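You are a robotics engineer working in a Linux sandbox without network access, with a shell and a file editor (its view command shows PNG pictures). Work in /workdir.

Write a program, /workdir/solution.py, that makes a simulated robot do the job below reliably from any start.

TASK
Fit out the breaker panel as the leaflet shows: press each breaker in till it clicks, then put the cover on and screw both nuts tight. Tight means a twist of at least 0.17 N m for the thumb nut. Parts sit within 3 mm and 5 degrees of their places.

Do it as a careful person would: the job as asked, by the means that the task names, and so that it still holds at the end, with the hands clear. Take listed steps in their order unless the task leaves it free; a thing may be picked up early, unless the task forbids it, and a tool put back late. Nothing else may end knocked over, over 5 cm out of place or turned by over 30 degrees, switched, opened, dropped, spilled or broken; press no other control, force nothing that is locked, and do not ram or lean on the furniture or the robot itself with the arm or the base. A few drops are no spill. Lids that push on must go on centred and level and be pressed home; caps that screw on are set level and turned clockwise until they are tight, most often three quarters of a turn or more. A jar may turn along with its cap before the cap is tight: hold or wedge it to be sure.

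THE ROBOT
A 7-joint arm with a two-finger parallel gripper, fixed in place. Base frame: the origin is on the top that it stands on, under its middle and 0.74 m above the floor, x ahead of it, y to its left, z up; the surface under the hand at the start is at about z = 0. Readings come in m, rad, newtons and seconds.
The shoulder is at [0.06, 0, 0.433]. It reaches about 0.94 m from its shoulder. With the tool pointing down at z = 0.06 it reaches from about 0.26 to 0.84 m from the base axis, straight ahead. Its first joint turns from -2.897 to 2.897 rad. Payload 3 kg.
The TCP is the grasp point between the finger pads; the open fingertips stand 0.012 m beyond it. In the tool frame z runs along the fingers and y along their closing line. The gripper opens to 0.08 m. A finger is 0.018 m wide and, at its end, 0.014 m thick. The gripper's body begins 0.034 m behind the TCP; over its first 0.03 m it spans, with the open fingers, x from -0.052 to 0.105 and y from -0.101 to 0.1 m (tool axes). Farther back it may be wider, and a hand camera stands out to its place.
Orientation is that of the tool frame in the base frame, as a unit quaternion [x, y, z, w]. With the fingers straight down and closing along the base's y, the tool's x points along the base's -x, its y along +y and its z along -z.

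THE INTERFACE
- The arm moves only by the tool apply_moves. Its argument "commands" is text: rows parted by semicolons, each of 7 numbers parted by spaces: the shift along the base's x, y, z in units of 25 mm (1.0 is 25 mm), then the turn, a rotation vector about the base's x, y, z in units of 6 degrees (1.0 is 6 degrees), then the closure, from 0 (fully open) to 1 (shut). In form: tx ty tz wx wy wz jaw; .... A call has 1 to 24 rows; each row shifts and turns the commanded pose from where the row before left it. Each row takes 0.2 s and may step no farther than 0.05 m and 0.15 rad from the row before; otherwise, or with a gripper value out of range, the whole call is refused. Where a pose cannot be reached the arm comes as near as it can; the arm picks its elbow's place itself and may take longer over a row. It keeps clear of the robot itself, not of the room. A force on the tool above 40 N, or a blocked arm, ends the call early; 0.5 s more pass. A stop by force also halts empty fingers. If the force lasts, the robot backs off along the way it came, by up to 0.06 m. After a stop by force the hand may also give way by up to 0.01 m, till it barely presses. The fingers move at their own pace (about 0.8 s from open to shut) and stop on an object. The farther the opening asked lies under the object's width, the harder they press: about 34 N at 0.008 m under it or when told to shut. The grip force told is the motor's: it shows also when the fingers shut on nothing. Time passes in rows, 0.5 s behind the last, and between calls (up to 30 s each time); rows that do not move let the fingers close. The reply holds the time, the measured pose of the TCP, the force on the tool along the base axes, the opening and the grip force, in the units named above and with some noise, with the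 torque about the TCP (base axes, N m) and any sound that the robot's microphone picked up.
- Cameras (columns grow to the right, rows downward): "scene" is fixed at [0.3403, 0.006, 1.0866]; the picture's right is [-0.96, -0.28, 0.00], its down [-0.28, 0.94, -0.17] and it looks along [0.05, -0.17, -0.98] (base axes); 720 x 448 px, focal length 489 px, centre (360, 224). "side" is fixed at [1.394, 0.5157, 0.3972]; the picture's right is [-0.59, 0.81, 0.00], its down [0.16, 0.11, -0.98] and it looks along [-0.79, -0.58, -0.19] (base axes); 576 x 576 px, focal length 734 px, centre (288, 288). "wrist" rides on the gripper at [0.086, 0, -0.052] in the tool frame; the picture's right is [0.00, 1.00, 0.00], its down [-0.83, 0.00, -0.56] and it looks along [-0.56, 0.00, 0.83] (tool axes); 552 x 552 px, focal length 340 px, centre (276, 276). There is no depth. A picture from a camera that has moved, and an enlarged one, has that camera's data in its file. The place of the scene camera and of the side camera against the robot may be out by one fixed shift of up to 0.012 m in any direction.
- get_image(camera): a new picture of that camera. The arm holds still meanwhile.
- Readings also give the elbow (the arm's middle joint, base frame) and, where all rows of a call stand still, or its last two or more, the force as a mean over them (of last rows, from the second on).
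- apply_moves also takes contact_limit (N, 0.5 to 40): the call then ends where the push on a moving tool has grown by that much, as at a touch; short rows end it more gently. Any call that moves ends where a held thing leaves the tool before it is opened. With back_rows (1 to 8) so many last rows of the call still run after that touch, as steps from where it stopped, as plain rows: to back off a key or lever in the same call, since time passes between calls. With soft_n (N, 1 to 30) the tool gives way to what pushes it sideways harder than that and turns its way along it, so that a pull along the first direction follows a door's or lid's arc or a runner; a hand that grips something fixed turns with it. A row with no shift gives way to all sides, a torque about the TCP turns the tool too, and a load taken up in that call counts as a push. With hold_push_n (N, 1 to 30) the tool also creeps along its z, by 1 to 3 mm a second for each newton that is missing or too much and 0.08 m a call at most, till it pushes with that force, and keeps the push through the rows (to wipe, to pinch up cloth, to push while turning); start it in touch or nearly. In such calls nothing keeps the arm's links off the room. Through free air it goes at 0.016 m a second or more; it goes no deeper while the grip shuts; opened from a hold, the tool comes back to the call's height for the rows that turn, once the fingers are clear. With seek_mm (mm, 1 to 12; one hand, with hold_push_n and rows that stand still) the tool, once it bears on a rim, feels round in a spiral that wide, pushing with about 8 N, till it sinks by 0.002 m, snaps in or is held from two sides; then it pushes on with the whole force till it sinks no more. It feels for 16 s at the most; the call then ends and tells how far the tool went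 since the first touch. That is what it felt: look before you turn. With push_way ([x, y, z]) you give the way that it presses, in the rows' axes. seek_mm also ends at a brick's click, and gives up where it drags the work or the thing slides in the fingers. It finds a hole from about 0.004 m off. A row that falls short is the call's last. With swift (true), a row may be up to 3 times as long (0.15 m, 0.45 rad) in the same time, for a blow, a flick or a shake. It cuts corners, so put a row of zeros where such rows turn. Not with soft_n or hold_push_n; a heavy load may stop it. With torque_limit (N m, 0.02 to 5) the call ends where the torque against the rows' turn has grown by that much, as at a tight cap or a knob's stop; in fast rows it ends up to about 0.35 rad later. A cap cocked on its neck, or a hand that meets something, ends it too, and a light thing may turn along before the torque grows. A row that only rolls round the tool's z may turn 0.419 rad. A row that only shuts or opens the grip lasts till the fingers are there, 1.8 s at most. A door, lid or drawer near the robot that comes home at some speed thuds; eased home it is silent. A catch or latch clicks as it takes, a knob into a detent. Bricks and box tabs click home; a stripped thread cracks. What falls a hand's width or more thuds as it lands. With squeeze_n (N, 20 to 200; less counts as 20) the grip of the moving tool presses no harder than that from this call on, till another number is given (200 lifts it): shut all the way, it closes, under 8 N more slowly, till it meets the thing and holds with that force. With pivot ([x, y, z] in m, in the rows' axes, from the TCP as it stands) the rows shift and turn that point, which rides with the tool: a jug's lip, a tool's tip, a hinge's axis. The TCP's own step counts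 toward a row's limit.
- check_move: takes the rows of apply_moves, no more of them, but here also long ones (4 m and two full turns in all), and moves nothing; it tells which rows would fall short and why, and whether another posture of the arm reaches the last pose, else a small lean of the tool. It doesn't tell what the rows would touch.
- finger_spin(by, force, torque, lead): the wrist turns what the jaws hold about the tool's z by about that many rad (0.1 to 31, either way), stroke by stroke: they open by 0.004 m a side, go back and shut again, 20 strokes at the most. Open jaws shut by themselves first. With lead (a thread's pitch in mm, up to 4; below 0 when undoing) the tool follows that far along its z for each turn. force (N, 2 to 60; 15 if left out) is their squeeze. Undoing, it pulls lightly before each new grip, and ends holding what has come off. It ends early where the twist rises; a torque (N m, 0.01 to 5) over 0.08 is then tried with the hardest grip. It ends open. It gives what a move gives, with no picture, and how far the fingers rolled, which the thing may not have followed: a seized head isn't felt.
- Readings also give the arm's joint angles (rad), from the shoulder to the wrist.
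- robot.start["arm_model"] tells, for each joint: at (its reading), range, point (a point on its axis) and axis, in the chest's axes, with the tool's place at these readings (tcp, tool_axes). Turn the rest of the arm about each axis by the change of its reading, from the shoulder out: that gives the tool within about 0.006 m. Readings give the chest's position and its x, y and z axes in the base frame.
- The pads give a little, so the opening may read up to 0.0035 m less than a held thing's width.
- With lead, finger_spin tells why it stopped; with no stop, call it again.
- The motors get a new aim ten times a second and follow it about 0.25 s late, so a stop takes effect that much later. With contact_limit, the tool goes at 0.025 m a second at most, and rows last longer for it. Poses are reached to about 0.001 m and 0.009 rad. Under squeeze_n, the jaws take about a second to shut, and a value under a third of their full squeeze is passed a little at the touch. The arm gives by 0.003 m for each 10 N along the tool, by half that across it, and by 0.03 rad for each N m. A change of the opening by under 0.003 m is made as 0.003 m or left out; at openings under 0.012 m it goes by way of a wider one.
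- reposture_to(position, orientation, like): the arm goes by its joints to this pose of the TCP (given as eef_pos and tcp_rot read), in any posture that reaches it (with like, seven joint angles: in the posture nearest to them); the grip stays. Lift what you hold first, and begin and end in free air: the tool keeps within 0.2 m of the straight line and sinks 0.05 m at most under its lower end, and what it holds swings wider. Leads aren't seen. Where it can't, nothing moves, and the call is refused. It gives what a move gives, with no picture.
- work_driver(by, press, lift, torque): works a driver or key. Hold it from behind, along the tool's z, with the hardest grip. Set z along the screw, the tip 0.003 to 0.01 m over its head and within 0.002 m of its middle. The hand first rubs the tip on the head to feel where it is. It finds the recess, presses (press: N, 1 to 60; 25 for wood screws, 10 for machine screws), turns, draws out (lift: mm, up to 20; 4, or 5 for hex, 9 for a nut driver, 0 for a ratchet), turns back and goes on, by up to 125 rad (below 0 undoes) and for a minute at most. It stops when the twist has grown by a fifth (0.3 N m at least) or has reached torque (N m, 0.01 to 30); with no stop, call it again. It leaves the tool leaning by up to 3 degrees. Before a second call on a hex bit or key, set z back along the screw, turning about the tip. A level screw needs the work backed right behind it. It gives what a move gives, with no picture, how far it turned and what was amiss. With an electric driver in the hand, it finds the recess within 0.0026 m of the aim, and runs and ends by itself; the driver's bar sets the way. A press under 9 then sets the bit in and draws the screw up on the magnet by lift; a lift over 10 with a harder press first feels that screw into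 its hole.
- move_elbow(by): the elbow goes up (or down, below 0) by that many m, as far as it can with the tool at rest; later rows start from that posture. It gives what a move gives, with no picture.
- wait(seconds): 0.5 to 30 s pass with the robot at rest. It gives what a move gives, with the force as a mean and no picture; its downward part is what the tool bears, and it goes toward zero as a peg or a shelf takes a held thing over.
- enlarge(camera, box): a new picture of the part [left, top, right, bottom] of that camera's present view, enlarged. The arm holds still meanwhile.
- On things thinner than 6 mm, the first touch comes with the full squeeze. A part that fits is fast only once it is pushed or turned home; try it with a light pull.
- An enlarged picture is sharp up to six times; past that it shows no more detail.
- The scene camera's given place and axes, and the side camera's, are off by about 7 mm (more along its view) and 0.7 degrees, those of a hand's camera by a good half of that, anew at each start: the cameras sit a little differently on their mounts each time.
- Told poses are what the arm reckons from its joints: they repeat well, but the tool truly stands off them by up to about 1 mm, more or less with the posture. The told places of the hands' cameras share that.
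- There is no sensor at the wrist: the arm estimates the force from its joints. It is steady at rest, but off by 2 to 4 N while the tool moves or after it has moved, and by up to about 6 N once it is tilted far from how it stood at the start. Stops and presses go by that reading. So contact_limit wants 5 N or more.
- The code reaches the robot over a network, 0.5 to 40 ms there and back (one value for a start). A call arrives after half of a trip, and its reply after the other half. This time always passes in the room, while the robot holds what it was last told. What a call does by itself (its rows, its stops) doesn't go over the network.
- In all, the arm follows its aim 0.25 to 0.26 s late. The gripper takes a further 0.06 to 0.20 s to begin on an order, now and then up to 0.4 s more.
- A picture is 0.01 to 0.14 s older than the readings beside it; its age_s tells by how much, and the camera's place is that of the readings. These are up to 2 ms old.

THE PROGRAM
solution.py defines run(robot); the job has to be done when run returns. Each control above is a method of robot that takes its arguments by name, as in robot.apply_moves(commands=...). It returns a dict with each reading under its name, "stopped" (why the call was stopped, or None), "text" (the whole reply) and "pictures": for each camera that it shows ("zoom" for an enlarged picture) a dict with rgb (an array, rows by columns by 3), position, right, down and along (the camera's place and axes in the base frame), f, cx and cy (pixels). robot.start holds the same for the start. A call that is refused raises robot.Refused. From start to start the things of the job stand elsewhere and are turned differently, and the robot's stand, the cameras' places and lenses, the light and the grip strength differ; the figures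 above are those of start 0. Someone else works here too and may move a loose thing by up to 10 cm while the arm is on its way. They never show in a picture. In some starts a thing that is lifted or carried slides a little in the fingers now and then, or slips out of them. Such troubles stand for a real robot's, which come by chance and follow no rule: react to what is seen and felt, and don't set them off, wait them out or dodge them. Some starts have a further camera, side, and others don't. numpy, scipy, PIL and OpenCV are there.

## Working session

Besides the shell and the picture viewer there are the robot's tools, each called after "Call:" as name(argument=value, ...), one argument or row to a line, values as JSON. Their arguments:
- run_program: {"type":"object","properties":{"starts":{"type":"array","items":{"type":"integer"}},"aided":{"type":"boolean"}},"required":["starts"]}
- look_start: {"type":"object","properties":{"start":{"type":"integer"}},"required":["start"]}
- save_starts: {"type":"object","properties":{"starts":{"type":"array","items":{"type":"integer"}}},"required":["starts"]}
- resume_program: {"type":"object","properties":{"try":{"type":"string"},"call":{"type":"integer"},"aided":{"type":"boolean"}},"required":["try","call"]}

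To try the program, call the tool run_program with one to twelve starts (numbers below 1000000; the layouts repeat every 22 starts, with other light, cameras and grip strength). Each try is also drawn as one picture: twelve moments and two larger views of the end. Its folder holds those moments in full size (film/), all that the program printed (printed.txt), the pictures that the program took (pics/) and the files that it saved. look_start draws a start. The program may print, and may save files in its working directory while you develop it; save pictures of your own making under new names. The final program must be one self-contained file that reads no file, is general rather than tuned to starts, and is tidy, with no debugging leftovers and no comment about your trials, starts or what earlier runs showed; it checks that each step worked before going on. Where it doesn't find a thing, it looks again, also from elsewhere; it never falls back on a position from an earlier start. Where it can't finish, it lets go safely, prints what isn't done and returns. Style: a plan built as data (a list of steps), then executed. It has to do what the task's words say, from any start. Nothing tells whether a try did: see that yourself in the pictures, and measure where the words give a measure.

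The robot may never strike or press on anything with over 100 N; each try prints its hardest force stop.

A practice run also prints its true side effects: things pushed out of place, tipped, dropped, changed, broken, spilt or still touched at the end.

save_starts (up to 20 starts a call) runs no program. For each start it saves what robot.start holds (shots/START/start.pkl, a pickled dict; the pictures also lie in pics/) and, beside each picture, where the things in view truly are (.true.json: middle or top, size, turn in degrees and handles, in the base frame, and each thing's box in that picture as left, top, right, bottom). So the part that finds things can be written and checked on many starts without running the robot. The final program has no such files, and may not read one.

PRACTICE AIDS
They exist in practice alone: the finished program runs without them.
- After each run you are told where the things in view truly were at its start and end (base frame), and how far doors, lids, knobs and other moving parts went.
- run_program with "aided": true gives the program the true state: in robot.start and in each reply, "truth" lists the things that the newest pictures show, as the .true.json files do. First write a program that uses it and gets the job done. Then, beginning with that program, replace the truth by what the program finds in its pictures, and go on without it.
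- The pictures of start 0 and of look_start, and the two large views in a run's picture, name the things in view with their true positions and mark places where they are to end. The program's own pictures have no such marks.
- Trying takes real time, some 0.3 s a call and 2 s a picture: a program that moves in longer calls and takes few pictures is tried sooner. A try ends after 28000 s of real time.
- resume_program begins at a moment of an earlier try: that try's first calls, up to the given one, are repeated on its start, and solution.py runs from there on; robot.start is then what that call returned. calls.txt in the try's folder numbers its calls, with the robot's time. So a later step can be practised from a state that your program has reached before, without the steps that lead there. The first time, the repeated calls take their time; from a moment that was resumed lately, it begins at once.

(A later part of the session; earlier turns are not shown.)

```bash
cd /workdir && cat src/m_carry.py src/n_fit.py src/z_run.py
```

```text
# ---------------------------------------------------------------- taking and setting down

def posture_near(hand, tool, joints):
    return hand.arm.solve(tool, joints, 30, 0)[0][0]


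def in_fingers(view, shape, expected, downs):
    """A held part's pose in a view told in the tool's frame; it may have turned and slid in one of these directions."""

    def tried(start, slack, reach):
        return fit([view], shape, start, slack * np.repeat([MM, DEG], 3), reach=reach, pivot=np.zeros(3))

    def merit(result):
        slid, turned = apart(result.pose @ inverse(expected), np.eye(4))
        return (result.support - 0.4) * result.points ** 0.5 * (1 - 8 * slid - 0.6 * turned)

    kept = tried(expected, np.array([2, 0.5, 2, 1, 2, 1]), 1.7 * MM)
    if kept.support > 0.85:
        return kept
    slides = {tuple(np.round(down[::2] * length / 2) * 2 * MM) for down in downs for length in (-2, 0, 4, 8, 12, 17, 22)}
    moved = max((tried(shift(x, 0, z) @ turn(Y, angle * DEG) @ expected, np.array([4, 0.7, 4, 1.5, 5, 1.5]), 3 * MM)
                 for x, z in slides for angle in (-14, -7, 0, 7, 14)), key=merit)
    dbg('  slid?', kept.support, moved.support, mm(moved.pose @ inverse(expected))) if merit(moved) > merit(kept) + 1 else None
    return moved if merit(moved) > merit(kept) + 1 else kept


def regard_load(hand):
    """Look at what is held and bring its place in the fingers up to date."""
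    view, load = hand.look(), hand.load
    found = in_fingers(view.within(hand.pose), load.part.shape, load.pose, (-hand.pose[2, :3], -load.taken.tool[2, :3]))
    dbg('  in hand v', _count[0], found.support, found.points, mm(found.pose @ inverse(load.pose)), 'gap', hand.gap, hand.force)
    if found.support < 0.45:
        raise Trouble(f"the {load.part.kind} part can't be made out between the fingers")
    load.pose = found.pose
    return view


def way_up(hand, bench):
    """The shift, straight up if it may be, that takes the held part clear of its neighbours and the table's edge."""
    load, obstacles = hand.load, bench.obstacles(hand.load.part)
    slants = [np.zeros(2)] + [slope * np.array([np.cos(angle), np.sin(angle)]) for slope in (0.3, 0.7) for angle in np.arange(8) * np.pi / 4]
    choice = []
    for slant in slants:
        shifts = np.array([shift(*slant * rise, rise) for rise in np.arange(5, 125, 5) * MM])
        room = np.minimum(obstacles.clearance(shifts @ hand.pose, load.part.shape.hull, load.pose),
                          obstacles.clearance(shifts @ hand.pose, PALM + fingers(hand.gap)))
        end = min(np.flatnonzero((room > LOAD_ROOM) & (shifts[:, 2, 3] > LIFT - MM)), default=len(shifts) - 1)
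        least, depth = room[:end + 1].min(), bench.depth(carry(shifts[end], load.part.middle))
        merit = min(least, -1 * MM) - 2 * MM * np.linalg.norm(slant) + 0.06 * min(depth, 0.1) * (least > 2 * MM)
        choice.append((merit, shifts[end]))
    return best_of(choice)[1]


def still_there(hand, bench, part):
    """Whether a picture from here shows the part; its edges alone will do if it has just been rechecked."""
    view, rechecked = hand.look(), part.rechecked
    part.rechecked = False
    if rechecked and fit([view], part.shape, part.pose, leeway(2 * MM, 1 * DEG, 1 * MM), bench.blinds(part), 2 * MM).support > 0.4:
        return True
    observe(hand, bench, view)
    dbg('  hover v', _count[0], False) if part.seen < bench.pictures else None
    return part.seen == bench.pictures


def pick(hand, bench, part, hold):
    """Take and lift the part, unless a look from close by shows that the hold no longer suits."""
    grip = hold.grip
    dbg('pick', part.kind, 'w', grip.width, 'lean', np.arccos(min(1, -hold.tool[2, 2])) / DEG, 'cost', hold.cost, 'play', grip.play, 'roll', hold.roll, 'at', part.middle, 'astray' * part.astray)
    hand.open(grip.opening)
    hand.travel(posture_near(hand, hold.tool @ shift(z=-HOVER), hold.joints), bench.obstacles())
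    if not still_there(hand, bench, part):
        look_again(hand, bench, part)
        return False
    dbg('  hover v', _count[0], part.seen == bench.pictures, part.quality, mm(inverse(hold.pose) @ part.pose))
    tool = replace(hold, pose=part.pose).tool
    if not near(part.pose, hold.pose, 4 * MM, 5 * DEG) or bench.obstacles(part, table=False).clearance(tool, grip.hand)[0] < 0:
        return False
    hand.move(tool @ shift(z=-HOVER))
    if hand.move(tool, 5 * MM, contact_limit=10):
        hand.move(tool @ shift(z=-HOVER))
        raise Lost(part, "was not reached, as the hand met something")
    hand.shut()
    dbg('  shut', hand.gap, hand.reply['gripper_force'], hand.force, mm(inverse(tool) @ hand.pose))
    if abs(hand.gap + 1 * MM - grip.width) > 3 * MM:
        hand.open(grip.opening)
        hand.move(tool @ shift(z=-HOVER))
        raise Lost(part, "is not between the fingers")
    hand.load = Load(part, inverse(grip.pose), Hold(grip, part.pose, hold.cost, hand.joints))
    if part.kind == "cover" and not bench.cover_rest:
        bench.cover_rest = [(part.pose, [COVER_REST])]
    lift = way_up(hand, bench)
    dbg('  lift', lift[:3, 3]) if lift[2, 3] > 0.051 or lift[0, 3] or lift[1, 3] else None
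    if hand.move(lift @ tool, stride=8 * MM):
        hand.open(grip.opening)
        raise Lost(part, "does not come up")
    regard_load(hand)
    return True


def let_go(hand):
    load = hand.load
    hand.ease()
    load.part.pose = hand.pose @ load.pose
    hand.open(load.taken.grip.opening)


def put(hand, bench, hold):
    """Set the held part down."""
    part, taken = hand.load.part, hand.load.taken.pose
    hand.travel(posture_near(hand, shift(z=LIFT) @ hold.tool, hold.joints), bench.obstacles(part), bench.depth)
    with suppress(Trouble):
        regard_load(hand)
    tool = hold.pose @ inverse(hand.load.pose)
    hand.move(shift(z=LIFT) @ tool)
    if hand.lower(shift(z=5 * MM) @ tool, 4 * MM) > 6 * MM:
        bench.bumps.append((levelled(hold.pose), [box(-30, 30, -30, 30, 0, 50)]))
        raise Trouble(f"something is in the way of setting the {part.kind} part down")
    hand.move(shift(z=-2.5 * MM) @ tool, 1.5 * MM, contact_limit=5)
    dbg('  put', (hand.pose - tool)[:3, 3] / MM, hand.force)
    let_go(hand)
    part.pose, part.astray = hold.pose, part.astray and hold.pose is taken
    hand.move(hand.pose @ shift(z=-HOVER))
    if part.astray or part.kind == "nut" and hold.pose[2, 2] < 0.99:
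        look_again(hand, bench, part)
        return
    observe(hand, bench, hand.look())
    dbg('  stands v', _count[0], part.seen == bench.pictures, part.quality, mm(inverse(hold.pose) @ part.pose))


def put_back(hand, bench):
    """Set the held part on a free spot if it can stand there in this grip, or else where it came from."""
    part, taken = hand.load.part, hand.load.taken
    plan = part.kind != "cover" and best_set_down(hand.arm, bench, part, [taken], rests(part.kind)[0], fitting_grips(part.kind))
    put(hand, bench, plan[1] if plan else taken)


def drag(hand, bench, part):
    """Draw a part that offers no grip to a roomier place, with the shut fingertips pressed on it."""
    plan = next(filter(None, (plan_drag(hand.arm, bench, part, manner) for manner in MANNERS[:3])), None)
    if not plan:
        raise Lost(part, "offers no grip within reach")
    touch, way = plan
    dbg('drag', part.kind, part.middle, way[:3, 3], 'lean', np.arccos(min(1, -touch.tool[2, 2])) / DEG)
    hand.open(0)
    hand.travel(posture_near(hand, shift(z=LIFT) @ touch.tool, touch.joints), bench.obstacles())
    if abs(hand.lower(shift(z=-6 * MM) @ touch.tool, 3 * MM) - 6 * MM) < 5 * MM:
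        dbg('  touched', (hand.pose - touch.tool)[:3, 3] / MM, hand.force)
        hand.move(way @ hand.pose, 2 * MM, hold_push_n=8)
        dbg('  dragged', (hand.pose - way @ touch.tool)[:3, 3] / MM, hand.force)
    hand.move(shift(z=LIFT) @ hand.pose)
    look_again(hand, bench, part)


def fetch(hand, bench, kind, seat):
    """Get a part of this kind into the hand, held so that it can go into its seat."""
    choice, place = grips_for_seat(hand.arm, bench, kind, seat), carry(bench.panel, seat[:3, 3])
    dbg('grips for seat', [round(grip.cost, 2) for grip in choice[:6]], len(choice))
    if not choice:
        raise Trouble("its place is out of reach")
    take_stock(hand, bench)
    for _ in range(12):
        if not bench.loose(kind):
            raise Trouble(f"no loose {kind} part was found")
        intruders = bench.intruders()
        parts = sorted(intruders or bench.loose(kind), key=lambda part: np.linalg.norm(part.middle - place))
        if parts[0].kind == kind:
            move = next_move(hand.arm, bench, [part for part in parts if part.kind == kind], choice)
        else:
            move = clear_away(hand.arm, bench, [(parts[0], None)])
        if move is None:
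            drag(hand, bench, parts[0])
            continue
        part, hold, set_down = move
        if pick(hand, bench, part, hold):
            if set_down is None:
                return part
            put(hand, bench, set_down)
    raise Trouble(f"the {kind} part could not be taken up")


# ---------------------------------------------------------------- fitting the parts

TWIST = 0.32      # N m asked of a thumb nut; it counts as tight from about half of that


def go_over(hand, bench, seats, held, rise):
    """Bring the tool, which holds a part at that pose, over the seat that suits the arm best; gives that seat."""
    obstacles = bench.obstacles(hand.load and hand.load.part)
    tools = np.array([bench.panel @ seat @ inverse(held) for seat in seats])
    joints, strain = hand.arm.postures(tools, obstacles, onward=[shift(z=rise) @ tools])
    best = np.argmin(strain + 0.2 * np.abs(joints[:, 6] - hand.joints[6]))
    if not np.isfinite(strain[best]):
        raise Trouble("its place is out of reach in this grip")
    hand.travel(posture_near(hand, shift(z=rise) @ tools[best], joints[best]), obstacles, bench.depth)
    bench.sighted = bench.panel
    return seats[best]


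def line_up(hand, bench, seat, rise):
    """Bring the held part over its seat, by a fresh picture of it and the panel; gives the tool's pose at the seat."""
    view, part = regard_load(hand), hand.load.part
    blinds = [*bench.blinds(part)[2:], (hand.pose @ hand.load.pose, part.shape.solids)]
    found = fit([view], PANEL, bench.panel, leeway(1.5 * MM, 0.15 * DEG, 0.6 * MM, 0.05 * DEG), blinds, 2 * MM)
    dbg('  panel', found.support, found.points, mm(inverse(bench.panel) @ found.pose))
    if found.support > 0.8 and found.points > 100:
        bench.sighted = found.pose
    tool = bench.sighted @ seat @ inverse(hand.load.pose)
    hand.lower(shift(z=rise) @ tool, 5 * MM)
    return tool


def height_over(hand, tool):
    return hand.pose[2, 3] - tool[2, 3]


def sits(part, goal):
    """Whether a part is within 3 mm of its place all over."""
    hull = part.shape.hull
    outline = [(0, 0, 0), (0, 0, 0.04)] if part.kind == "nut" else corners([np.min(hull, (0, 1)), np.max(hull, (0, 1))])
    return np.linalg.norm(carry(part.pose, outline) - carry(goal, outline), axis=1).max() < 3 * MM


def seen_seated(views, bench, part, goal):
    """Whether the pictures show the part in its place."""
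    blinds, spin = bench.blinds(part), 1e-3 if part.kind == "nut" else 3 * DEG
    slack = leeway(3 * MM, spin, 5 * MM, spin)
    free, exact = search(views, part.shape, goal, slack, blinds, (4,)), fit(views, part.shape, goal, slack / 6, blinds, 2 * MM)
    dbg('after', part.kind, 'v', _count[0], free.support, free.points, mm(inverse(goal) @ free.pose), 'exact', exact.support, mm(inverse(goal) @ exact.pose))
    found = exact if exact.support > free.support - 0.08 else free
    return found.support > 0.5 and sits(replace(part, pose=found.pose), goal)


def confirm(hand, bench, part, seat):
    """Rise with open fingers and make sure, from there or else from several sides, that the part sits in its place."""
    part.pose = goal = bench.panel @ seat
    hand.move(shift(z=HOVER) @ hand.pose, contact_limit=10)
    views = [hand.look()]
    while not seen_seated(views, bench, part, goal):
        view = len(views) < 3 and go_and_look(hand, bench, part.middle, 0.3 if part.kind == "cover" else 0.2, unlike=views)
        if not view:
            raise Lost(part, "is not seen to sit in its place")
        views.append(view)
    part.fitted = True


def press_in(hand, bench, seat):
    """Lower the held breaker beside its neighbour and press it onto its stab; tells whether it clicked."""
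    clicks = hand.clicks
    tool = line_up(hand, bench, seat @ shift(1.2 * MM * (seat[0, 3] < 3 * PITCH)), 80 * MM)
    if hand.lower(shift(z=16 * MM) @ tool, 5 * MM) > 3 * MM:
        return False
    tool = line_up(hand, bench, seat, 13 * MM)
    hand.move(shift(z=-1 * MM) @ tool, 3 * MM, contact_limit=8)
    dbg('  touch', height_over(hand, tool) / MM, hand.force)
    for _ in range(14):
        if hand.clicks > clicks or height_over(hand, tool) > 4 * MM and hand.force[2] > 10:
            break
        if hand.send([np.r_[-1.5 * MM * Z, 0, 0, 0], np.zeros(6)]):
            break
    dbg('  pressed', hand.clicks > clicks, height_over(hand, tool) / MM, hand.force)
    return hand.clicks > clicks


def fit_breaker(hand, bench, colour, seat):
    part = fetch(hand, bench, colour, seat)
    go_over(hand, bench, [seat], hand.load.pose, 95 * MM)
    for aside in (0, 0.6 * MM, -0.6 * MM):
        if press_in(hand, bench, seat @ shift(aside)):
            let_go(hand)
            return confirm(hand, bench, part, seat)
        hand.move(shift(z=80 * MM) @ bench.panel @ seat @ inverse(hand.load.pose), 8 * MM)
    raise Trouble("the breaker did not click in")


def fit_cover(hand, bench, seat):
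    """Lower the cover over the studs and the breakers onto the rim, a little to one side wherever it catches."""
    part = bench.part_in(seat)
    if part and sits(part, bench.panel @ seat):
        part.pose, part.fitted = bench.panel @ seat, True
        return
    part = fetch(hand, bench, "cover", seat)
    go_over(hand, bench, [seat], hand.load.pose, 38 * MM)
    line_up(hand, bench, seat, 26 * MM)
    for x, y in ((0, 0), (0, 0), (0, 1), (1, 0), (-1, 0), (0, -1), (1, 1), (-1, 1), (1, -1), (-1, -1), (0, 0)):
        tool = line_up(hand, bench, seat @ shift(x * MM, y * MM), 18 * MM)
        hand.move(shift(z=5 * MM) @ tool, 1 * MM, contact_limit=5)
        dbg('  lowered', x, y, height_over(hand, tool) / MM, hand.force)
        if height_over(hand, tool) < 8 * MM:
            break
        hand.move(shift(z=7 * MM) @ hand.pose, 3 * MM)
    hand.lower(shift(z=-2 * MM) @ tool, 1.5 * MM)
    dbg('  laid', height_over(hand, tool) / MM, hand.force)
    let_go(hand)
    confirm(hand, bench, part, seat)


def all_round(seat):
    return [seat @ turn(Z, yaw * DEG) for yaw in range(0, 360, 30)]


def start_nut(hand, bench, seat):
    """Set a nut on the tip of its stud, and keep hold of it."""
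    nut = fetch(hand, bench, "nut", seat)
    seat = go_over(hand, bench, all_round(seat), hand.load.pose, 38 * MM)
    line_up(hand, bench, seat, 20 * MM)
    for _ in range(3):
        tool = line_up(hand, bench, seat, 15 * MM)
        hand.move(shift(z=-2 * MM) @ tool, 1.5 * MM, contact_limit=5)
        dbg('  nut touch', height_over(hand, tool) / MM, hand.force, mm(inverse(tool) @ hand.pose))
        if height_over(hand, tool) > 9 * MM:
            hand.send([np.zeros(6)] * 3, hold_push_n=6, seek_mm=3)
            dbg('  nut sought', height_over(hand, tool) / MM, hand.force, mm(inverse(tool) @ hand.pose))
        if height_over(hand, tool) < 9 * MM:
            nut.pose, nut.fitted, hand.load = bench.panel @ seat, True, None
            return nut
        hand.move(shift(z=10 * MM) @ hand.pose, 3 * MM)
    raise Trouble("the nut does not go onto its stud")


def spin(hand, **options):
    """Turn a nut clockwise; tells whether its twist rose to the torque asked."""
    stopped = hand.note(hand.robot.finger_spin(lead=1, **options))
    hand.closure = 1 - hand.gap / FULL_GAP
    return "twist" in (stopped or "")


def close_in(hand, stud):
    """Set the open fingers square round the nut on a stud; gives the nut's height on it, or None if it isn't seen."""
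    height = np.clip(height_over(hand, stud) - NUT_GRIP, 0, 5 * MM)
    found = search([hand.look()], NUT, stud @ shift(z=height), leeway(1 * MM, 1e-3, 6 * MM), (), (3,))
    dbg('  nut at', _count[0], found.support, mm(inverse(stud) @ found.pose))
    if found.support < 0.6 or np.linalg.norm((found.pose - stud)[:2, 3]) > 3 * MM:
        return None
    hand.lower(flat(*found.pose[:2, 3], heading(-hand.pose[:3, 0]), found.pose[2, 3] + NUT_GRIP) @ DOWN, 4 * MM)
    return found.pose[2, 3] - stud[2, 3]


def fit_nut(hand, bench, seat):
    """Run a nut down its stud and twist it tight."""
    nut = bench.part_in(seat)
    if nut:
        nut.fitted = True
        hand.open(2 * NUT_RADIUS + 12 * MM)
        go_over(hand, bench, all_round(seat), inverse(shift(z=NUT_GRIP) @ DOWN), 55 * MM)
        if close_in(hand, bench.panel @ seat) is None:
            raise Lost(nut, "is not on its stud")
    nut = nut or start_nut(hand, bench, seat)
    for _ in range(9):
        stiff = spin(hand, by=12, force=20, torque=0.1)
        height = close_in(hand, bench.panel @ seat)
        if height is None:
            raise Trouble("the nut is not seen on its stud")
        if (stiff or height < 0.8 * MM) and spin(hand, by=3, force=60, torque=TWIST):
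            if height > 2.5 * MM:
                raise Trouble("the nut jams before it is down")
            return confirm(hand, bench, nut, seat)
    raise Trouble("the nut does not get tight")


# ---------------------------------------------------------------- the plan

@dataclass
class Step:
    name: str
    action: callable
    details: tuple = ()


def slots(*numbers):
    """The seat of a breaker in these slots, in the panel's frame."""
    return shift((np.mean(numbers) - 4.5) * PITCH, 0, TRAY_Z)


def stud_foot(side):
    return shift(*np.array(STUDS[side]) * MM, RIM_Z + PLATE)


PLAN = [
    Step("finding the panel and the parts", survey),
    Step("the red breaker in slots 1 and 2", fit_breaker, ("red", slots(1, 2))),
    Step("the green breaker in slot 3", fit_breaker, ("green", slots(3))),
    Step("the blue breaker in slot 4", fit_breaker, ("blue", slots(4))),
    Step("the green breaker in slot 5", fit_breaker, ("green", slots(5))),
    Step("the yellow breaker in slots 6 and 7", fit_breaker, ("yellow", slots(6, 7))),
    Step("the blue breaker in slot 8", fit_breaker, ("blue", slots(8))),
    Step("the cover", fit_cover, (shift(z=RIM_Z),)),
    Step("the front nut", fit_nut, (stud_foot("front"),)),
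    Step("the back nut", fit_nut, (stud_foot("back"),)),
]
ATTEMPTS = 14      # for each step


def withdraw(hand, bench):
    """Rise clear of the panel and the parts."""
    if hand.pose[2, 3] < bench.level + 0.13:
        hand.move(shift(z=min(0.1, bench.level + 0.17 - hand.pose[2, 3])) @ hand.pose, 5 * MM, contact_limit=12)


def set_down_here(hand, bench):
    """Lower whatever the shut fingers hold till it bears on something, and let go."""
    hand.lower(shift(z=bench.level + TIP + 3 * MM - hand.pose[2, 3]) @ hand.pose, 3 * MM)
    hand.ease()
    hand.open(hand.gap + 10 * MM)


def recover(hand, bench, trouble):
    """Get clear, put down what is held, and look for what is lost."""
    hand.send([np.zeros(6)] * 4)
    if not hand.load and hand.closure == 1 and hand.gap > 2 * MM:
        set_down_here(hand, bench)
    withdraw(hand, bench)
    if hand.load:
        put_back(hand, bench)
    if isinstance(trouble, Lost):
        look_again(hand, bench, trouble.part)


def carry_out(hand, bench, step):
    """Do one step, starting it afresh after each trouble; tells whether it is done."""
    trouble = None
    for _ in range(ATTEMPTS):
        try:
            if trouble:
                recover(hand, bench, trouble)
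            step.action(hand, bench, *step.details)
            return True
        except Exception as error:
            print(f"Trouble with {step.name}: {error}.")
            dbg('!', __import__('traceback').format_exc()) if not isinstance(error, Trouble) else None
            trouble = error
    return False


def leave(hand, bench):
    """Leave nothing in the fingers, and the hand clear of the work."""
    with suppress(Exception):
        recover(hand, bench, None)
    with suppress(Exception):
        if hand.load:
            set_down_here(hand, bench)
    with suppress(Exception):
        withdraw(hand, bench)


def run(robot):
    hand, bench, to_do = Hand(robot), Bench(), list(PLAN)
    while to_do and carry_out(hand, bench, to_do[0]):
        to_do.pop(0)
    leave(hand, bench)
    print(f"Not done: {', '.join(step.name for step in to_do)}." if to_do else "Done: the panel is fitted out.")
```

```bash
cd /workdir && cut -c1-260 runs/036_start9/log.txt | head -90; ls runs/036_start9 | head -80; cat dev/t_show.py dev/e11.py; cat dev/lib.py
```

```text
[   8.4] far look 0.946 [ 0.83 -5.6  -2.01 -0.22  0.05 -0.18]
[  53.0] calibrated 9 [ 0.88  2.81 -1.3  -0.06 -0.43 -0.02] [295.89 449.2    0.15  -0.06  -0.21 -90.14]
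[  53.0] missing []
[  53.0] grips for seat [np.float64(0.0), np.float64(0.57)] 2
[  53.0] pick red w 0.065 lean 15.034 cost 0.86 play 0.014 roll 0.0 at [0.4415 0.6637 0.0241] 
[  65.6]   hover v 19 True 0.877 [ 0.07  1.14  0.62 -0.62  0.01  0.02]
[  73.2]   shut 0.0 30.2 [-0.3 -1.3  1.6] [-0.67 -0.46 -0.95 -0.36  0.01  0.06]
[  76.9] Trouble with the red breaker in slots 1 and 2: the red part is not between the fingers.
[  95.9]    groups 3 [(3, array([0.502, 0.661, 0.034]))]
[  95.9]     tumbled 0.961 [0.8, 0.79, 0.79, 0.79, 0.79, 0.33, 0.32, 0.27]
[  95.9]    made out red 0.795 True [0.51   0.641  0.0238] 90.004
[  95.9] grips for seat [np.float64(0.0), np.float64(0.57)] 2
[  95.9] pick red w 0.044 lean 14.099 cost 4.66 play 0.014 roll -0.175 at [0.51   0.641  0.0238] 
[ 119.8]   hover v 25 True 0.73 [ 0.42 -0.08  0.37  0.2  -0.08  0.02]
[ 126.3]   shut 0.046 38.0 [ 0.  -1.4  2.6] [-1.07  0.11 -1.62 -0.14  0.08  0.16]
[ 129.3] Trouble with the red breaker in slots 1 and 2: the red part is not between the fingers.
[ 153.8]    groups 3 [(3, array([0.503, 0.661, 0.034]))]
[ 153.8]     tumbled 0.958 [0.82, 0.82, 0.82, 0.82, 0.44, 0.32, 0.3, 0.29]
[ 153.8]    made out red 0.824 True [0.5106 0.6409 0.0243] 90.004
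[ 153.8] grips for seat [np.float64(0.0), np.float64(0.57)] 2
[ 153.8] pick red w 0.044 lean 14.103 cost 4.737 play 0.014 roll -0.175 at [0.5106 0.6409 0.0243] 
[ 176.7]   hover v 30 True 1.0 [0. 0. 0. 0. 0. 0.]
[ 182.9]   shut 0.046 38.4 [-1.1 -0.3  1.9] [-0.44 -0.7  -1.53  0.5   0.01 -0.01]
[ 186.0] Trouble with the red breaker in slots 1 and 2: the red part is not between the fingers.
[ 209.7]    groups 3 [(3, array([0.504, 0.66 , 0.033]))]
[ 209.7]     tumbled 0.956 [0.82, 0.81, 0.81, 0.36, 0.3, 0.3, 0.28, 0.27]
[ 209.7]    made out red 0.816 True [0.5107 0.6407 0.0245] 90.005
[ 209.7] grips for seat [np.float64(0.0), np.float64(0.57)] 2
[ 209.7] pick red w 0.044 lean 14.101 cost 4.777 play 0.014 roll -0.175 at [0.5107 0.6407 0.0245] 
[ 231.2]   hover v 35 True 1.0 [0. 0. 0. 0. 0. 0.]
[ 237.7]   shut 0.046 39.0 [ 0.1 -0.3  2.9] [-0.68  0.43 -0.38  0.08  0.05  0.26]
[ 240.9] Trouble with the red breaker in slots 1 and 2: the red part is not between the fingers.
[ 269.4]    groups 3 [(3, array([0.505, 0.661, 0.036]))]
[ 269.4]     tumbled 0.965 [0.84, 0.84, 0.84, 0.84, 0.83, 0.81, 0.5, 0.4]
[ 269.4]    made out red 0.84 True [0.5115 0.6406 0.0245] 90.003
[ 269.4] grips for seat [np.float64(0.0), np.float64(0.57)] 2
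[ 269.4] pick red w 0.044 lean 14.105 cost 4.927 play 0.014 roll -0.175 at [0.5115 0.6406 0.0245] 
[ 293.2]   hover v 40 True 1.0 [0. 0. 0. 0. 0. 0.]
[ 299.4]   shut 0.046 38.2 [-0.6 -0.8 -0.1] [-0.69  0.23 -1.63 -0.21 -0.38 -0.19]
[ 302.5] Trouble with the red breaker in slots 1 and 2: the red part is not between the fingers.
[ 302.5] Not done the red breaker in slots 1 and 2
calls.txt
film
film.png
log.txt
pics
printed.txt
solution.py
v001.pkl
v002.pkl
v003.pkl
v004.pkl
v005.pkl
v006.pkl
v007.pkl
v008.pkl
v009.pkl
v010.pkl
v011.pkl
v012.pkl
v013.pkl
v014.pkl
v015.pkl
v016.pkl
v017.pkl
v018.pkl
v019.pkl
v020.pkl
v021.pkl
v022.pkl
v023.pkl
v024.pkl
v025.pkl
v026.pkl
v027.pkl
v028.pkl
v029.pkl
v030.pkl
v031.pkl
v032.pkl
v033.pkl
v034.pkl
v035.pkl
v036.pkl
v037.pkl
v038.pkl
v039.pkl
v040.pkl
exec(open('dev/lib.py').read())
import sys
tiles=[]
for a in sys.argv[1:]:
    run,ns=a.split(':')
    for n in ns.split(','):
        d=load('runs/'+run,int(n)); v=mkview(d); im=v.rgb[...,::-1].copy(); im=cv2.resize(im,(460,460)); cv2.putText(im,run+' '+n,(5,20),0,0.6,(0,0,255),2); tiles.append(im)
while len(tiles)%3: tiles.append(0*tiles[0])
cv2.imwrite('v/a.png',np.vstack([np.hstack(tiles[k:k+3]) for k in range(0,len(tiles),3)]))
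# stress test: let go of parts over the panel on purpose
_st=dict(seat=None,done=set(),rng=None,d=0)
KINDS=('red','green','blue','yellow','cover','nut')
def _drop(hand):
    _st['done'].add(_st['key']); _st['seat']=None
    ld=hand.load; dbg('FORCED DROP',ld.part.kind,mm(inverse(hand._bench.panel)@hand.pose@ld.pose))
    g=min(1,max(0,1-(ld.taken.grip.width+0.006)/FULL_GAP))
    hand.robot.apply_moves(commands='; '.join(['0 0 0 0 0 0 %.3f'%g]*4))
    hand.check(hand.robot.apply_moves(commands='; '.join(['0 0 0 0 0 0 1']*6)))
_go_over=go_over
def go_over(hand,bench,seats,held,rise):
    if _st['rng'] is None: _st['rng']=np.random.default_rng(int(abs(bench.panel[0,3]*1e6)))
    key=tuple(seats[0][:3,3].round(3))
    if hand.load and key not in _st['done'] and hand.load.part.kind in KINDS:
        _st.update(seat=bench.panel@seats[0],key=key,d=_st['rng'].uniform(-0.02,0.11))
    try:
        r=_go_over(hand,bench,seats,held,rise)
        if _st['seat'] is not None: _drop(hand)
    finally: _st['seat']=None
    return r
_rep=Hand.reposture
def _reposture(self,joints,halvings=4):
    _rep(self,joints,halvings)
    if self.load and _st['seat'] is not None and np.linalg.norm(((self.pose@self.load.pose)-_st['seat'])[:2,3])<_st['d']: _drop(self)
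Hand.reposture=_reposture
ATTEMPTS=5
def run(robot):
    hand,bench=Hand(robot),Bench()
    for step in PLAN:
        if not carry_out(hand,bench,step):
            print('Not done',step.name); break
    else: print('Done')
    leave(hand,bench)
import glob,pickle,json,os,time
import numpy as np
np.set_printoptions(precision=3,suppress=True,linewidth=200)
exec(compile(''.join(open(f).read() for f in sorted(glob.glob('/workdir/src/*.py'))),'/workdir/dev/_all.py','exec'))
open('/workdir/dev/_all.py','w').write(''.join(open(f).read() for f in sorted(glob.glob('/workdir/src/*.py'))))
def start(s): return pickle.load(open(f'/workdir/shots/{s}/start.pkl','rb'))
def truth(s):
    th={}
    for f in glob.glob(f'/workdir/shots/{s}/pics/*.true.json'):
        for t in json.load(open(f))['things']: th.setdefault((t['name'],tuple(t['centre'])),t)
    return list(th.values())
def overlay(view,items,im=None,scale=1):
    if im is None: im=cv2.resize(view.rgb[...,::-1].copy(),None,fx=scale,fy=scale,interpolation=cv2.INTER_CUBIC)
    for shape,pose in items:
        m=match_edges(view,shape,pose,2,())
        if not m: continue
        u=view.project(carry(pose,m[0]))
        for p,q,w in zip(u,m[1],m[3]):
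            c=(0,255,0) if w>0.3 and np.linalg.norm(p-q)<1 else (255,0,255)
            cv2.rectangle(im,(int(p[0]*scale),int(p[1]*scale)),(int(p[0]*scale),int(p[1]*scale)+1),c,-1)
    return im
def load(run,n):
    d=pickle.load(open(f'{run}/v{n:03d}.pkl','rb')); return d
def mkview(d,mount=None):
    v=View(d['picture'],d.get('cast',CAST[0])); v.rgb=d['picture']['rgb']; v.told=d.get('bias',np.eye(4))@v.told; v.pose=v.told@(d['mount'] if mount is None else mount)
    v.blinds=[(d['pose'],[solid+[[-1.5*MM],[1.5*MM]] for solid in fingers(d['gap'])])]
    return v
def views_of(run): return [pickle.load(open(f,'rb')) for f in sorted(glob.glob(run+'/v*.pkl'))]
SURV={int(r.split('start')[1]):r for r in sorted(glob.glob('/workdir/runs/00[89]_start*'))}
def six(m): return np.r_[m[:3,3]*1000,rotation_vector(m[:3,:3])*1000]
def mm(p): return (np.r_[p[:3,3]*1000,rotation_vector(p[:3,:3])/DEG]).round(2)
def dbg(*a): print(*[round(float(x),3) if isinstance(x,(float,np.floating)) else x for x in a])
def bench_of(d):
    b=Bench(); b.panel=d['bench'][0]; b.leaflet=d['bench'][1]; b.parts=[Part(k,p,fitted=f) for k,p,f in d['bench'][2]]; return b

CAST=[0.0]
def set_cast(run):
    V=[load(run,n) for n in range(1,6)]; e=load(run,12); CAST[0]=colour_cast([mkview(d,e['mount']) for d in V],e['bench'][0])
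```

```bash
cd /workdir && python3 dev/t_show.py 036_start9:19,20,21,22,25,30 && cat runs/036_start9/printed.txt | tail -20 | cut -c1-300; sed -n 1,200p runs/036_start9/calls.txt | cut -c1-200 | sed -n 60,130p
```

```text
Trouble with the red breaker in slots 1 and 2: the red part is not between the fingers.
Trouble with the red breaker in slots 1 and 2: the red part is not between the fingers.
Trouble with the red breaker in slots 1 and 2: the red part is not between the fingers.
Trouble with the red breaker in slots 1 and 2: the red part is not between the fingers.
Trouble with the red breaker in slots 1 and 2: the red part is not between the fingers.
Not done the red breaker in slots 1 and 2
60 118.4 s reposture_to
61 119.8 s reposture_to
62 119.8 s get_image
63 120.9 s apply_moves
64 124.6 s apply_moves
65 126.3 s apply_moves
66 127.6 s apply_moves
67 129.3 s apply_moves
68 130.7 s apply_moves
69 133.8 s apply_moves
70 136.6 s reposture_to
71 138.8 s reposture_to
72 141.0 s reposture_to
73 141.1 s get_image
74 143.4 s reposture_to
75 143.4 s get_image
76 146.3 s reposture_to
77 148.1 s reposture_to
78 149.9 s reposture_to
79 151.8 s reposture_to
80 151.9 s get_image
81 153.8 s reposture_to
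82 153.8 s get_image
83 173.8 s apply_moves
84 175.3 s reposture_to
85 176.7 s reposture_to
86 176.7 s get_image
87 177.7 s apply_moves
88 181.4 s apply_moves
89 182.9 s apply_moves
90 184.3 s apply_moves
91 186.0 s apply_moves
92 187.3 s apply_moves
93 190.4 s apply_moves
94 193.3 s reposture_to
95 195.6 s reposture_to
96 197.8 s reposture_to
97 197.8 s get_image
98 200.0 s reposture_to
99 200.0 s get_image
100 203.6 s reposture_to
101 205.7 s reposture_to
102 207.9 s reposture_to
103 207.9 s get_image
104 209.7 s reposture_to
105 209.8 s get_image
106 228.3 s apply_moves
107 229.9 s reposture_to
108 231.2 s reposture_to
109 231.3 s get_image
110 232.2 s apply_moves
111 236.2 s apply_moves
112 237.7 s apply_moves
113 239.0 s apply_moves
114 240.9 s apply_moves
115 242.2 s apply_moves
116 245.3 s apply_moves
117 248.2 s reposture_to
118 250.5 s reposture_to
119 252.6 s reposture_to
120 252.6 s get_image
121 254.8 s reposture_to
122 254.8 s get_image
123 257.3 s reposture_to
124 259.2 s reposture_to
125 261.1 s reposture_to
126 262.9 s reposture_to
127 262.9 s get_image
128 265.4 s reposture_to
129 267.4 s reposture_to
130 269.4 s reposture_to
```

View /workdir/v/a.png

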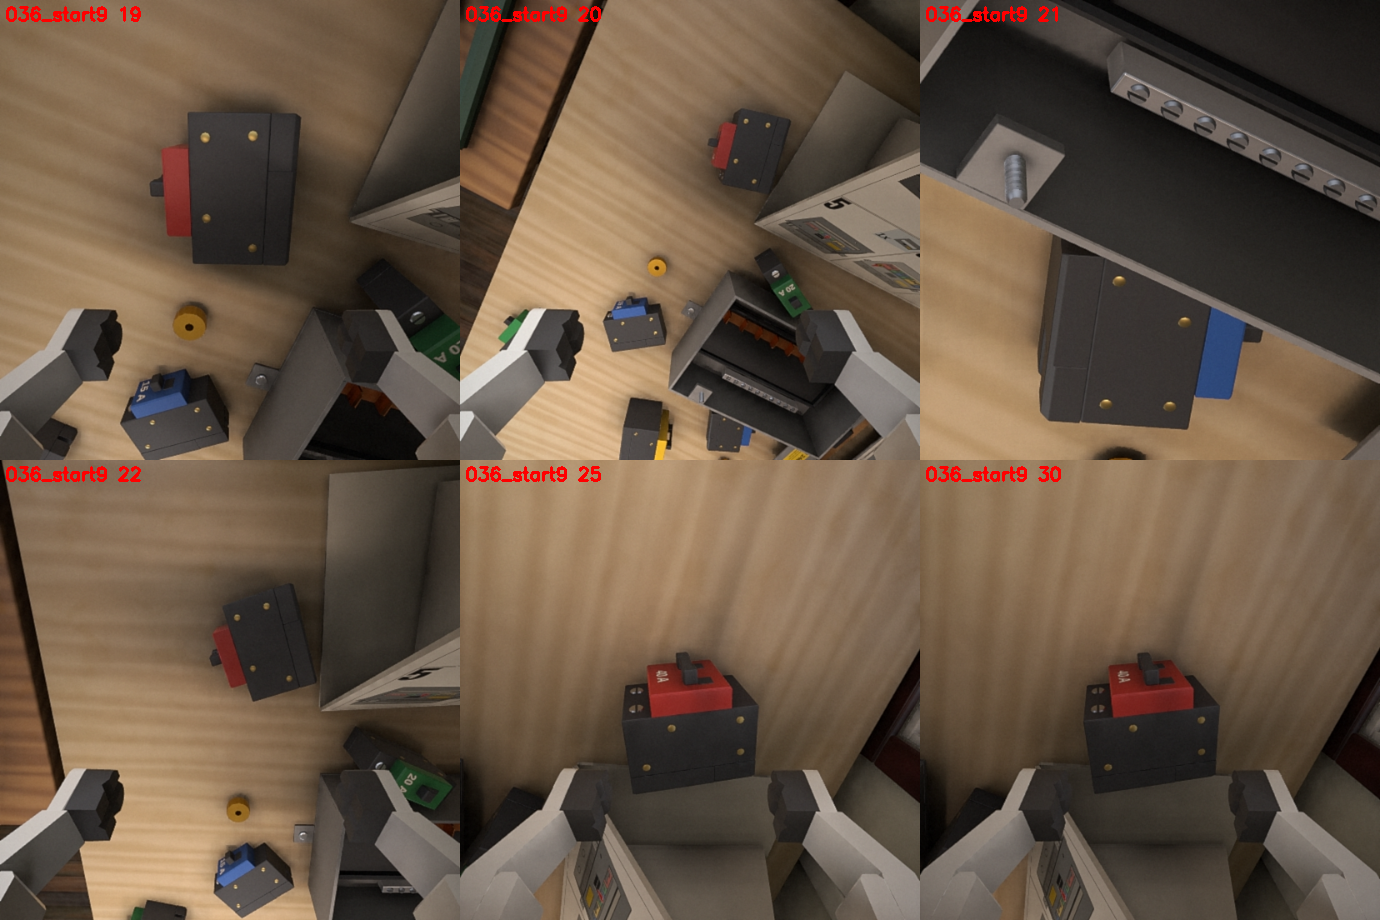

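```bash
cd /workdir && awk '{t=substr($0,2,6)+0; if (t>262 && t<420) print}' runs/036_start3/log.txt | cut -c1-250; echo ......; awk '{t=substr($0,2,6)+0; if (t>378 && t<560) print}' runs/036_start5/log.txt | cut -c1-250; echo .....; awk '{t=substr($0,2,6)+0; if (t>1735) print}' runs/036_start3/log.txt | cut -c1-250 | head -20;  echo .....; awk '{t=substr($0,2,6)+0; if (t>1325) print}' runs/036_start14/log.txt | cut -c1-250
```

```text
[ 265.9] FORCED DROP green [-55.21 -17.97 106.92   0.06  -0.11  10.99]
[ 265.9]    [apply_moves t=267.5] heard: thud  [1.6, -1.1, -0.7]
[ 269.6] Trouble with the green breaker in slot 3: the green part has fallen.
[ 287.5]    groups 3 [(3, array([ 0.308, -0.312,  0.045]))]
[ 287.5]     tumbled 0.946 [0.82, 0.72, 0.62, 0.49, 0.43, 0.39, 0.37, 0.37]
[ 287.5]    made out green 0.818 False [ 0.3074 -0.3309  0.0364] 71.267
[ 287.5] grips for seat [np.float64(0.0), np.float64(0.69)] 2
[ 287.5] drag green [ 0.3074 -0.3309  0.0364] [-0.0509  0.0509  0.    ] lean 0.0
[ 312.6]    [apply_moves t=316.6] stopped in row 17: the force on the tool changed by as much as was asked; the commanded pose now lies on the row's line, as far along as the tool got STOPPED [1.7, -1.3, -0.2]
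[ 316.6]    [apply_moves t=317.6] stopped in row 2: the force on the tool changed by as much as was asked; the commanded pose now lies on the row's line, as far along as the tool got STOPPED [2.7, -0.3, -1.6]
[ 317.6]   touched [-0.2057 -0.1501  4.3065] [ 2.7 -0.3 -1.6]
[ 326.2]   dragged [-0.794   1.1382 -4.4935] [ 1.5 -1.5  1.7]
[ 341.8]    groups 3 [(3, array([ 0.301, -0.312,  0.046]))]
[ 341.8]     tumbled 0.95 [0.76, 0.75, 0.75, 0.36, 0.35, 0.35, 0.34, 0.34]
[ 341.8]    made out green 0.757 False [ 0.3021 -0.3315  0.0364] 69.218
[ 341.8] drag green [ 0.3021 -0.3315  0.0364] [-0.012 -0.     0.   ] lean 0.0
[ 359.3]    [apply_moves t=363.0] stopped in row 16: the force on the tool passed its limit at 40 N (the readings are from after the stop); the commanded pose is now the measured one STOPPED [1.8, -1.4, 1.0]
[ 363.0]    [apply_moves t=363.9] stopped in row 2: the force on the tool changed by as much as was asked; the commanded pose now lies on the row's line, as far along as the tool got STOPPED [0.3, -1.5, 1.2]
[ 378.5]    groups 4 [(3, array([ 0.301, -0.313,  0.043]))]
[ 378.5]     tumbled 0.939 [0.74, 0.74, 0.73, 0.45, 0.43, 0.41, 0.36, 0.36]
[ 378.5]    made out green 0.744 False [ 0.3012 -0.3317  0.0359] 71.024
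[ 378.5] drag green [ 0.3012 -0.3317  0.0359] [-0.0424  0.0424  0.    ] lean 0.0
[ 392.6]    [apply_moves t=396.6] stopped in row 17: the force on the tool changed by as much as was asked; the commanded pose now lies on the row's line, as far along as the tool got STOPPED [0.1, -1.0, 4.7]
[ 396.6]    [apply_moves t=397.6] stopped in row 2: the force on the tool changed by as much as was asked; the commanded pose now lies on the row's line, as far along as the tool got STOPPED [2.6, -1.6, 0.6]
[ 397.6]   touched [0.2585 0.0291 4.9361] [ 2.6 -1.6  0.6]
[ 405.0]   dragged [-0.3151  1.3027  4.8361] [4.9 1.7 6.6]
......
[ 378.6] FORCED DROP green [-37.98  -0.36 108.87  -0.04   0.23  -0.02]
[ 378.6]    [apply_moves t=380.1] heard: thud  [-0.9, 0.9, -1.7]
[ 382.5] Trouble with the green breaker in slot 3: the green part has fallen.
[ 401.9]    groups 3 [(3, array([0.505, 0.094, 0.041]))]
[ 401.9]     tumbled 0.946 [0.74, 0.74, 0.74, 0.74, 0.73, 0.73, 0.73, 0.73]
[ 401.9]    made out green 0.737 False [0.5213 0.109  0.0344] 89.056
[ 401.9] grips for seat [np.float64(0.0), np.float64(0.57)] 2
[ 401.9] pick nut w 0.024 lean 15.017 cost 1.092 play 0.014 roll 0.0 at [0.6672 0.1092 0.0084] 
[ 435.5]   hover v 58 True 0.757 [-0.28  0.78 -0.01 -0.    0.   -0.  ]
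[ 442.0]   shut 0.023 33.8 [0.5 0.1 0. ] [-0.04 -0.97 -0.51 -0.19  0.37 -0.52]
[ 442.0]   lift [0.   0.   0.08]
[ 444.8]   in hand v 59 0.917 64 [-0.67  0.12  1.31  0.04  0.5   0.04] gap 0.023 [ 0.   0.6 -3.1]
[ 455.9]   in hand v 60 0.994 64 [ 0.11  0.05 -0.1   0.03  0.18  0.01] gap 0.023 [ 0.3 -0.5 -1.1]
[ 461.7]   put [ 0.0189  0.2917 -0.8632] [-0.9  0.3  3.1]
[ 466.1]   stands v 61 True 0.812 [-0.04  0.46  0.01 -0.   -0.    0.  ]
[ 466.1] drag green [0.5213 0.109  0.0344] [-0.048  0.    -0.   ] lean 0.0
[ 476.8]    [apply_moves t=481.0] stopped in row 19: the force on the tool changed by as much as was asked; the commanded pose now lies on the row's line, as far along as the tool got STOPPED [-1.1, -0.9, -0.9]
[ 481.0]    [apply_moves t=482.0] stopped in row 2: the force on the tool changed by as much as was asked; the commanded pose now lies on the row's line, as far along as the tool got STOPPED [-1.6, -0.9, 0.1]
[ 482.0]   touched [ 0.022  -0.1419  3.3638] [-1.6 -0.9  0.1]
[ 482.0]    [apply_moves t=484.7] stopped in row 11: the force on the tool passed its limit at 40 N (the readings are from after the stop); the commanded pose is now the measured one STOPPED [-0.9, 0.1, 1.2]
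[ 484.7]   dragged [30.022   0.2581  0.6638] [-0.9  0.1  1.2]
[ 500.8]    groups 3 [(3, array([0.505, 0.092, 0.039]))]
[ 500.8]     tumbled 0.94 [0.77, 0.76, 0.76, 0.76, 0.76, 0.76, 0.53, 0.53]
[ 500.8]    made out green 0.765 False [0.5203 0.1076 0.0347] 89.445
[ 500.8] drag green [0.5203 0.1076 0.0347] [-0.048  0.    -0.   ] lean 0.0
[ 521.2]    [apply_moves t=525.4] stopped in row 18: the force on the tool changed by as much as was asked; the commanded pose now lies on the row's line, as far along as the tool got STOPPED [0.3, -0.8, -0.9]
[ 525.4]    [apply_moves t=526.3] stopped in row 2: the force on the tool changed by as much as was asked; the commanded pose now lies on the row's line, as far along as the tool got STOPPED [-0.4, -0.8, -0.5]
[ 526.3]   touched [-0.2721 -0.1342  2.9696] [-0.4 -0.8 -0.5]
[ 532.4]   dragged [-0.3721  0.0658 -6.6304] [-0.3 -2.5  5.5]
[ 548.3]    groups 3 [(3, array([0.504, 0.092, 0.04 ]))]
[ 548.3]     tumbled 0.942 [0.75, 0.75, 0.75, 0.75, 0.75, 0.66, 0.61, 0.39]
[ 548.3]    made out green 0.753 False [0.5194 0.1069 0.0348] 89.395
[ 548.3] drag green [0.5194 0.1069 0.0348] [ 0.    -0.024  0.   ] lean 0.0
.....
[1736.3] FORCED DROP nut [  4.23  23.98 114.9   -0.43   0.45 153.76]
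[1740.0] Trouble with the back nut: the nut part has fallen.
[1753.8]    groups 3 [(3, array([ 0.3  , -0.449,  0.009]))]
[1753.8]     tumbled 0.988 [0.94, 0.93, 0.93, 0.93, 0.93, 0.93, 0.93, 0.92]
[1753.8]    made out nut 0.936 True [ 0.3001 -0.4489  0.0056] 0.003
[1753.8] grips for seat [0.0, 0.2, 0.45, 1.15, 0.0, 0.2] 144
[1753.8] Trouble with the back nut: the nut part offers no grip within reach.
[1802.6]    groups 3 [(3, array([ 0.3  , -0.448,  0.009]))]
[1802.6]     tumbled 0.988 [0.92, 0.92, 0.91, 0.91, 0.91, 0.91, 0.91, 0.91]
[1802.6]    made out nut 0.918 True [ 0.3002 -0.4487  0.0059] 0.001
[1802.6] grips for seat [0.0, 0.2, 0.45, 1.15, 0.0, 0.2] 144
[1802.6] Trouble with the back nut: the nut part offers no grip within reach.
[1847.0]    groups 3 [(3, array([ 0.3  , -0.449,  0.009]))]
[1847.0]     tumbled 0.988 [0.92, 0.91, 0.91, 0.91, 0.91, 0.91, 0.91, 0.91]
[1847.0]    made out nut 0.92 True [ 0.3001 -0.4488  0.0061] 0.002
[1847.0] grips for seat [0.0, 0.2, 0.45, 1.15, 0.0, 0.2] 144
[1847.0] Trouble with the back nut: the nut part offers no grip within reach.
[1889.5]    groups 3 [(3, array([ 0.3  , -0.449,  0.01 ]))]
[1889.5]     tumbled 0.988 [0.92, 0.92, 0.91, 0.91, 0.91, 0.91, 0.91, 0.91]
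[1889.5]    made out nut 0.921 True [ 0.3001 -0.4487  0.0062] 0.001
.....
[1328.0] FORCED DROP nut [-132.3  -133.18   89.86    0.18    0.3   165.18]
[1331.6] Trouble with the front nut: the nut part has fallen.
[1348.6]    groups 3 [(3, array([ 0.498, -0.063,  0.008]))]
[1348.6]     tumbled 0.979 [0.83, 0.83, 0.83, 0.83, 0.82, 0.82, 0.82, 0.82]
[1348.6]    made out nut 0.83 False [ 0.4981 -0.0629  0.0045] 0.001
[1348.6] grips for seat [0.0, 0.2, 0.45, 1.15, 0.0, 0.2] 144
[1348.6] pick nut w 0.024 lean 0.001 cost 0.734 play 0.014 roll 0.0 at [ 0.4981 -0.0629  0.0045] astray
[1357.8]   hover v 165 True 1.0 [0. 0. 0. 0. 0. 0.]
[1364.5]   shut 0.023 38.1 [2.7 0.3 0.2] [ 0.63 -0.34 -0.55 -0.16 -0.2   0.  ]
[1366.7]   in hand v 166 0.704 60 [-0.19 -0.04  0.67  0.05 -0.2  -0.  ] gap 0.023 [ 1.5  0.1 -0.4]
[1372.7]   in hand v 167 0.804 61 [-0.74 -0.    0.63  0.    0.31  0.  ] gap 0.023 [ 2.2  0.8 -1.3]
[1372.7]   panel 0.61 12 [-0.09 -0.01  0.02 -0.    0.   -0.  ]
[1374.8]   in hand v 168 0.775 61 [-0.21 -0.    0.19  0.03  0.11 -0.  ] gap 0.023 [ 0.7 -1.3 -0.3]
[1374.8]   panel 0.887 12 [-0.07 -0.23  0.03  0.    0.    0.  ]
[1379.6]   nut touch -1.848 [2.3 0.  0.1] [-0.2   0.19  1.85 -0.18 -0.27 -0.16]
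[1379.6]    [finger_spin t=1420.4] fingers rolled: 12.008 | strokes: 5  [1.1, -0.6, -0.7]
[1420.4]   nut at 169 0.532 [-0.18 -0.19  0.71  0.   -0.01 -0.  ]
[1420.4] Trouble with the front nut: the nut is not seen on its stud.
[1429.6]   nut at 170 0.446 [-0.03  0.03  7.4  -0.    0.   -0.  ]
[1429.6] Trouble with the front nut: the nut part is not on its stud.
[1442.4]    groups 3 [(3, array([ 0.43 , -0.233,  0.076]))]
[1442.4]     tumbled 0.949 [0.79, 0.78, 0.78, 0.78, 0.77, 0.77, 0.77, 0.76]
[1442.4]    made out nut 0.788 False [ 0.4295 -0.2335  0.0731] 0.002
[1449.8]   nut at 178 0.433 [-0.09 -0.43  7.11 -0.   -0.01  0.  ]
[1449.8] Trouble with the front nut: the nut part is not on its stud.
[1466.6]    groups 3 [(3, array([ 0.43 , -0.234,  0.076]))]
[1466.6]     tumbled 0.943 [0.79, 0.6, 0.59, 0.59, 0.58, 0.58, 0.58, 0.56]
[1466.6]    made out nut 0.79 False [ 0.4299 -0.2336  0.0729] 0.001
[1474.5]   nut at 186 0.404 [-0.09  0.05  6.92  0.01 -0.   -0.  ]
[1474.5] Trouble with the front nut: the nut part is not on its stud.
[1474.5] Not done the front nut
```

```bash
cd /workdir && python3 dev/t_show.py 036_start14:162,166,169,170,178,186 && cp v/a.png v/b.png; ls runs/036_start3/v*.pkl | tail -1;  ls runs/036_start5/v*.pkl | tail -1; grep -n "hover v\|in hand v" runs/036_start3/log.txt | tail -1
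```

```text
runs/036_start3/v211.pkl
runs/036_start5/v244.pkl
344:[1723.8]   in hand v 183 1.0 67 [-0.32  0.18 -0.21  0.05 -0.05  0.01] gap 0.024 [ 1.  -1.4 -1.4]
```

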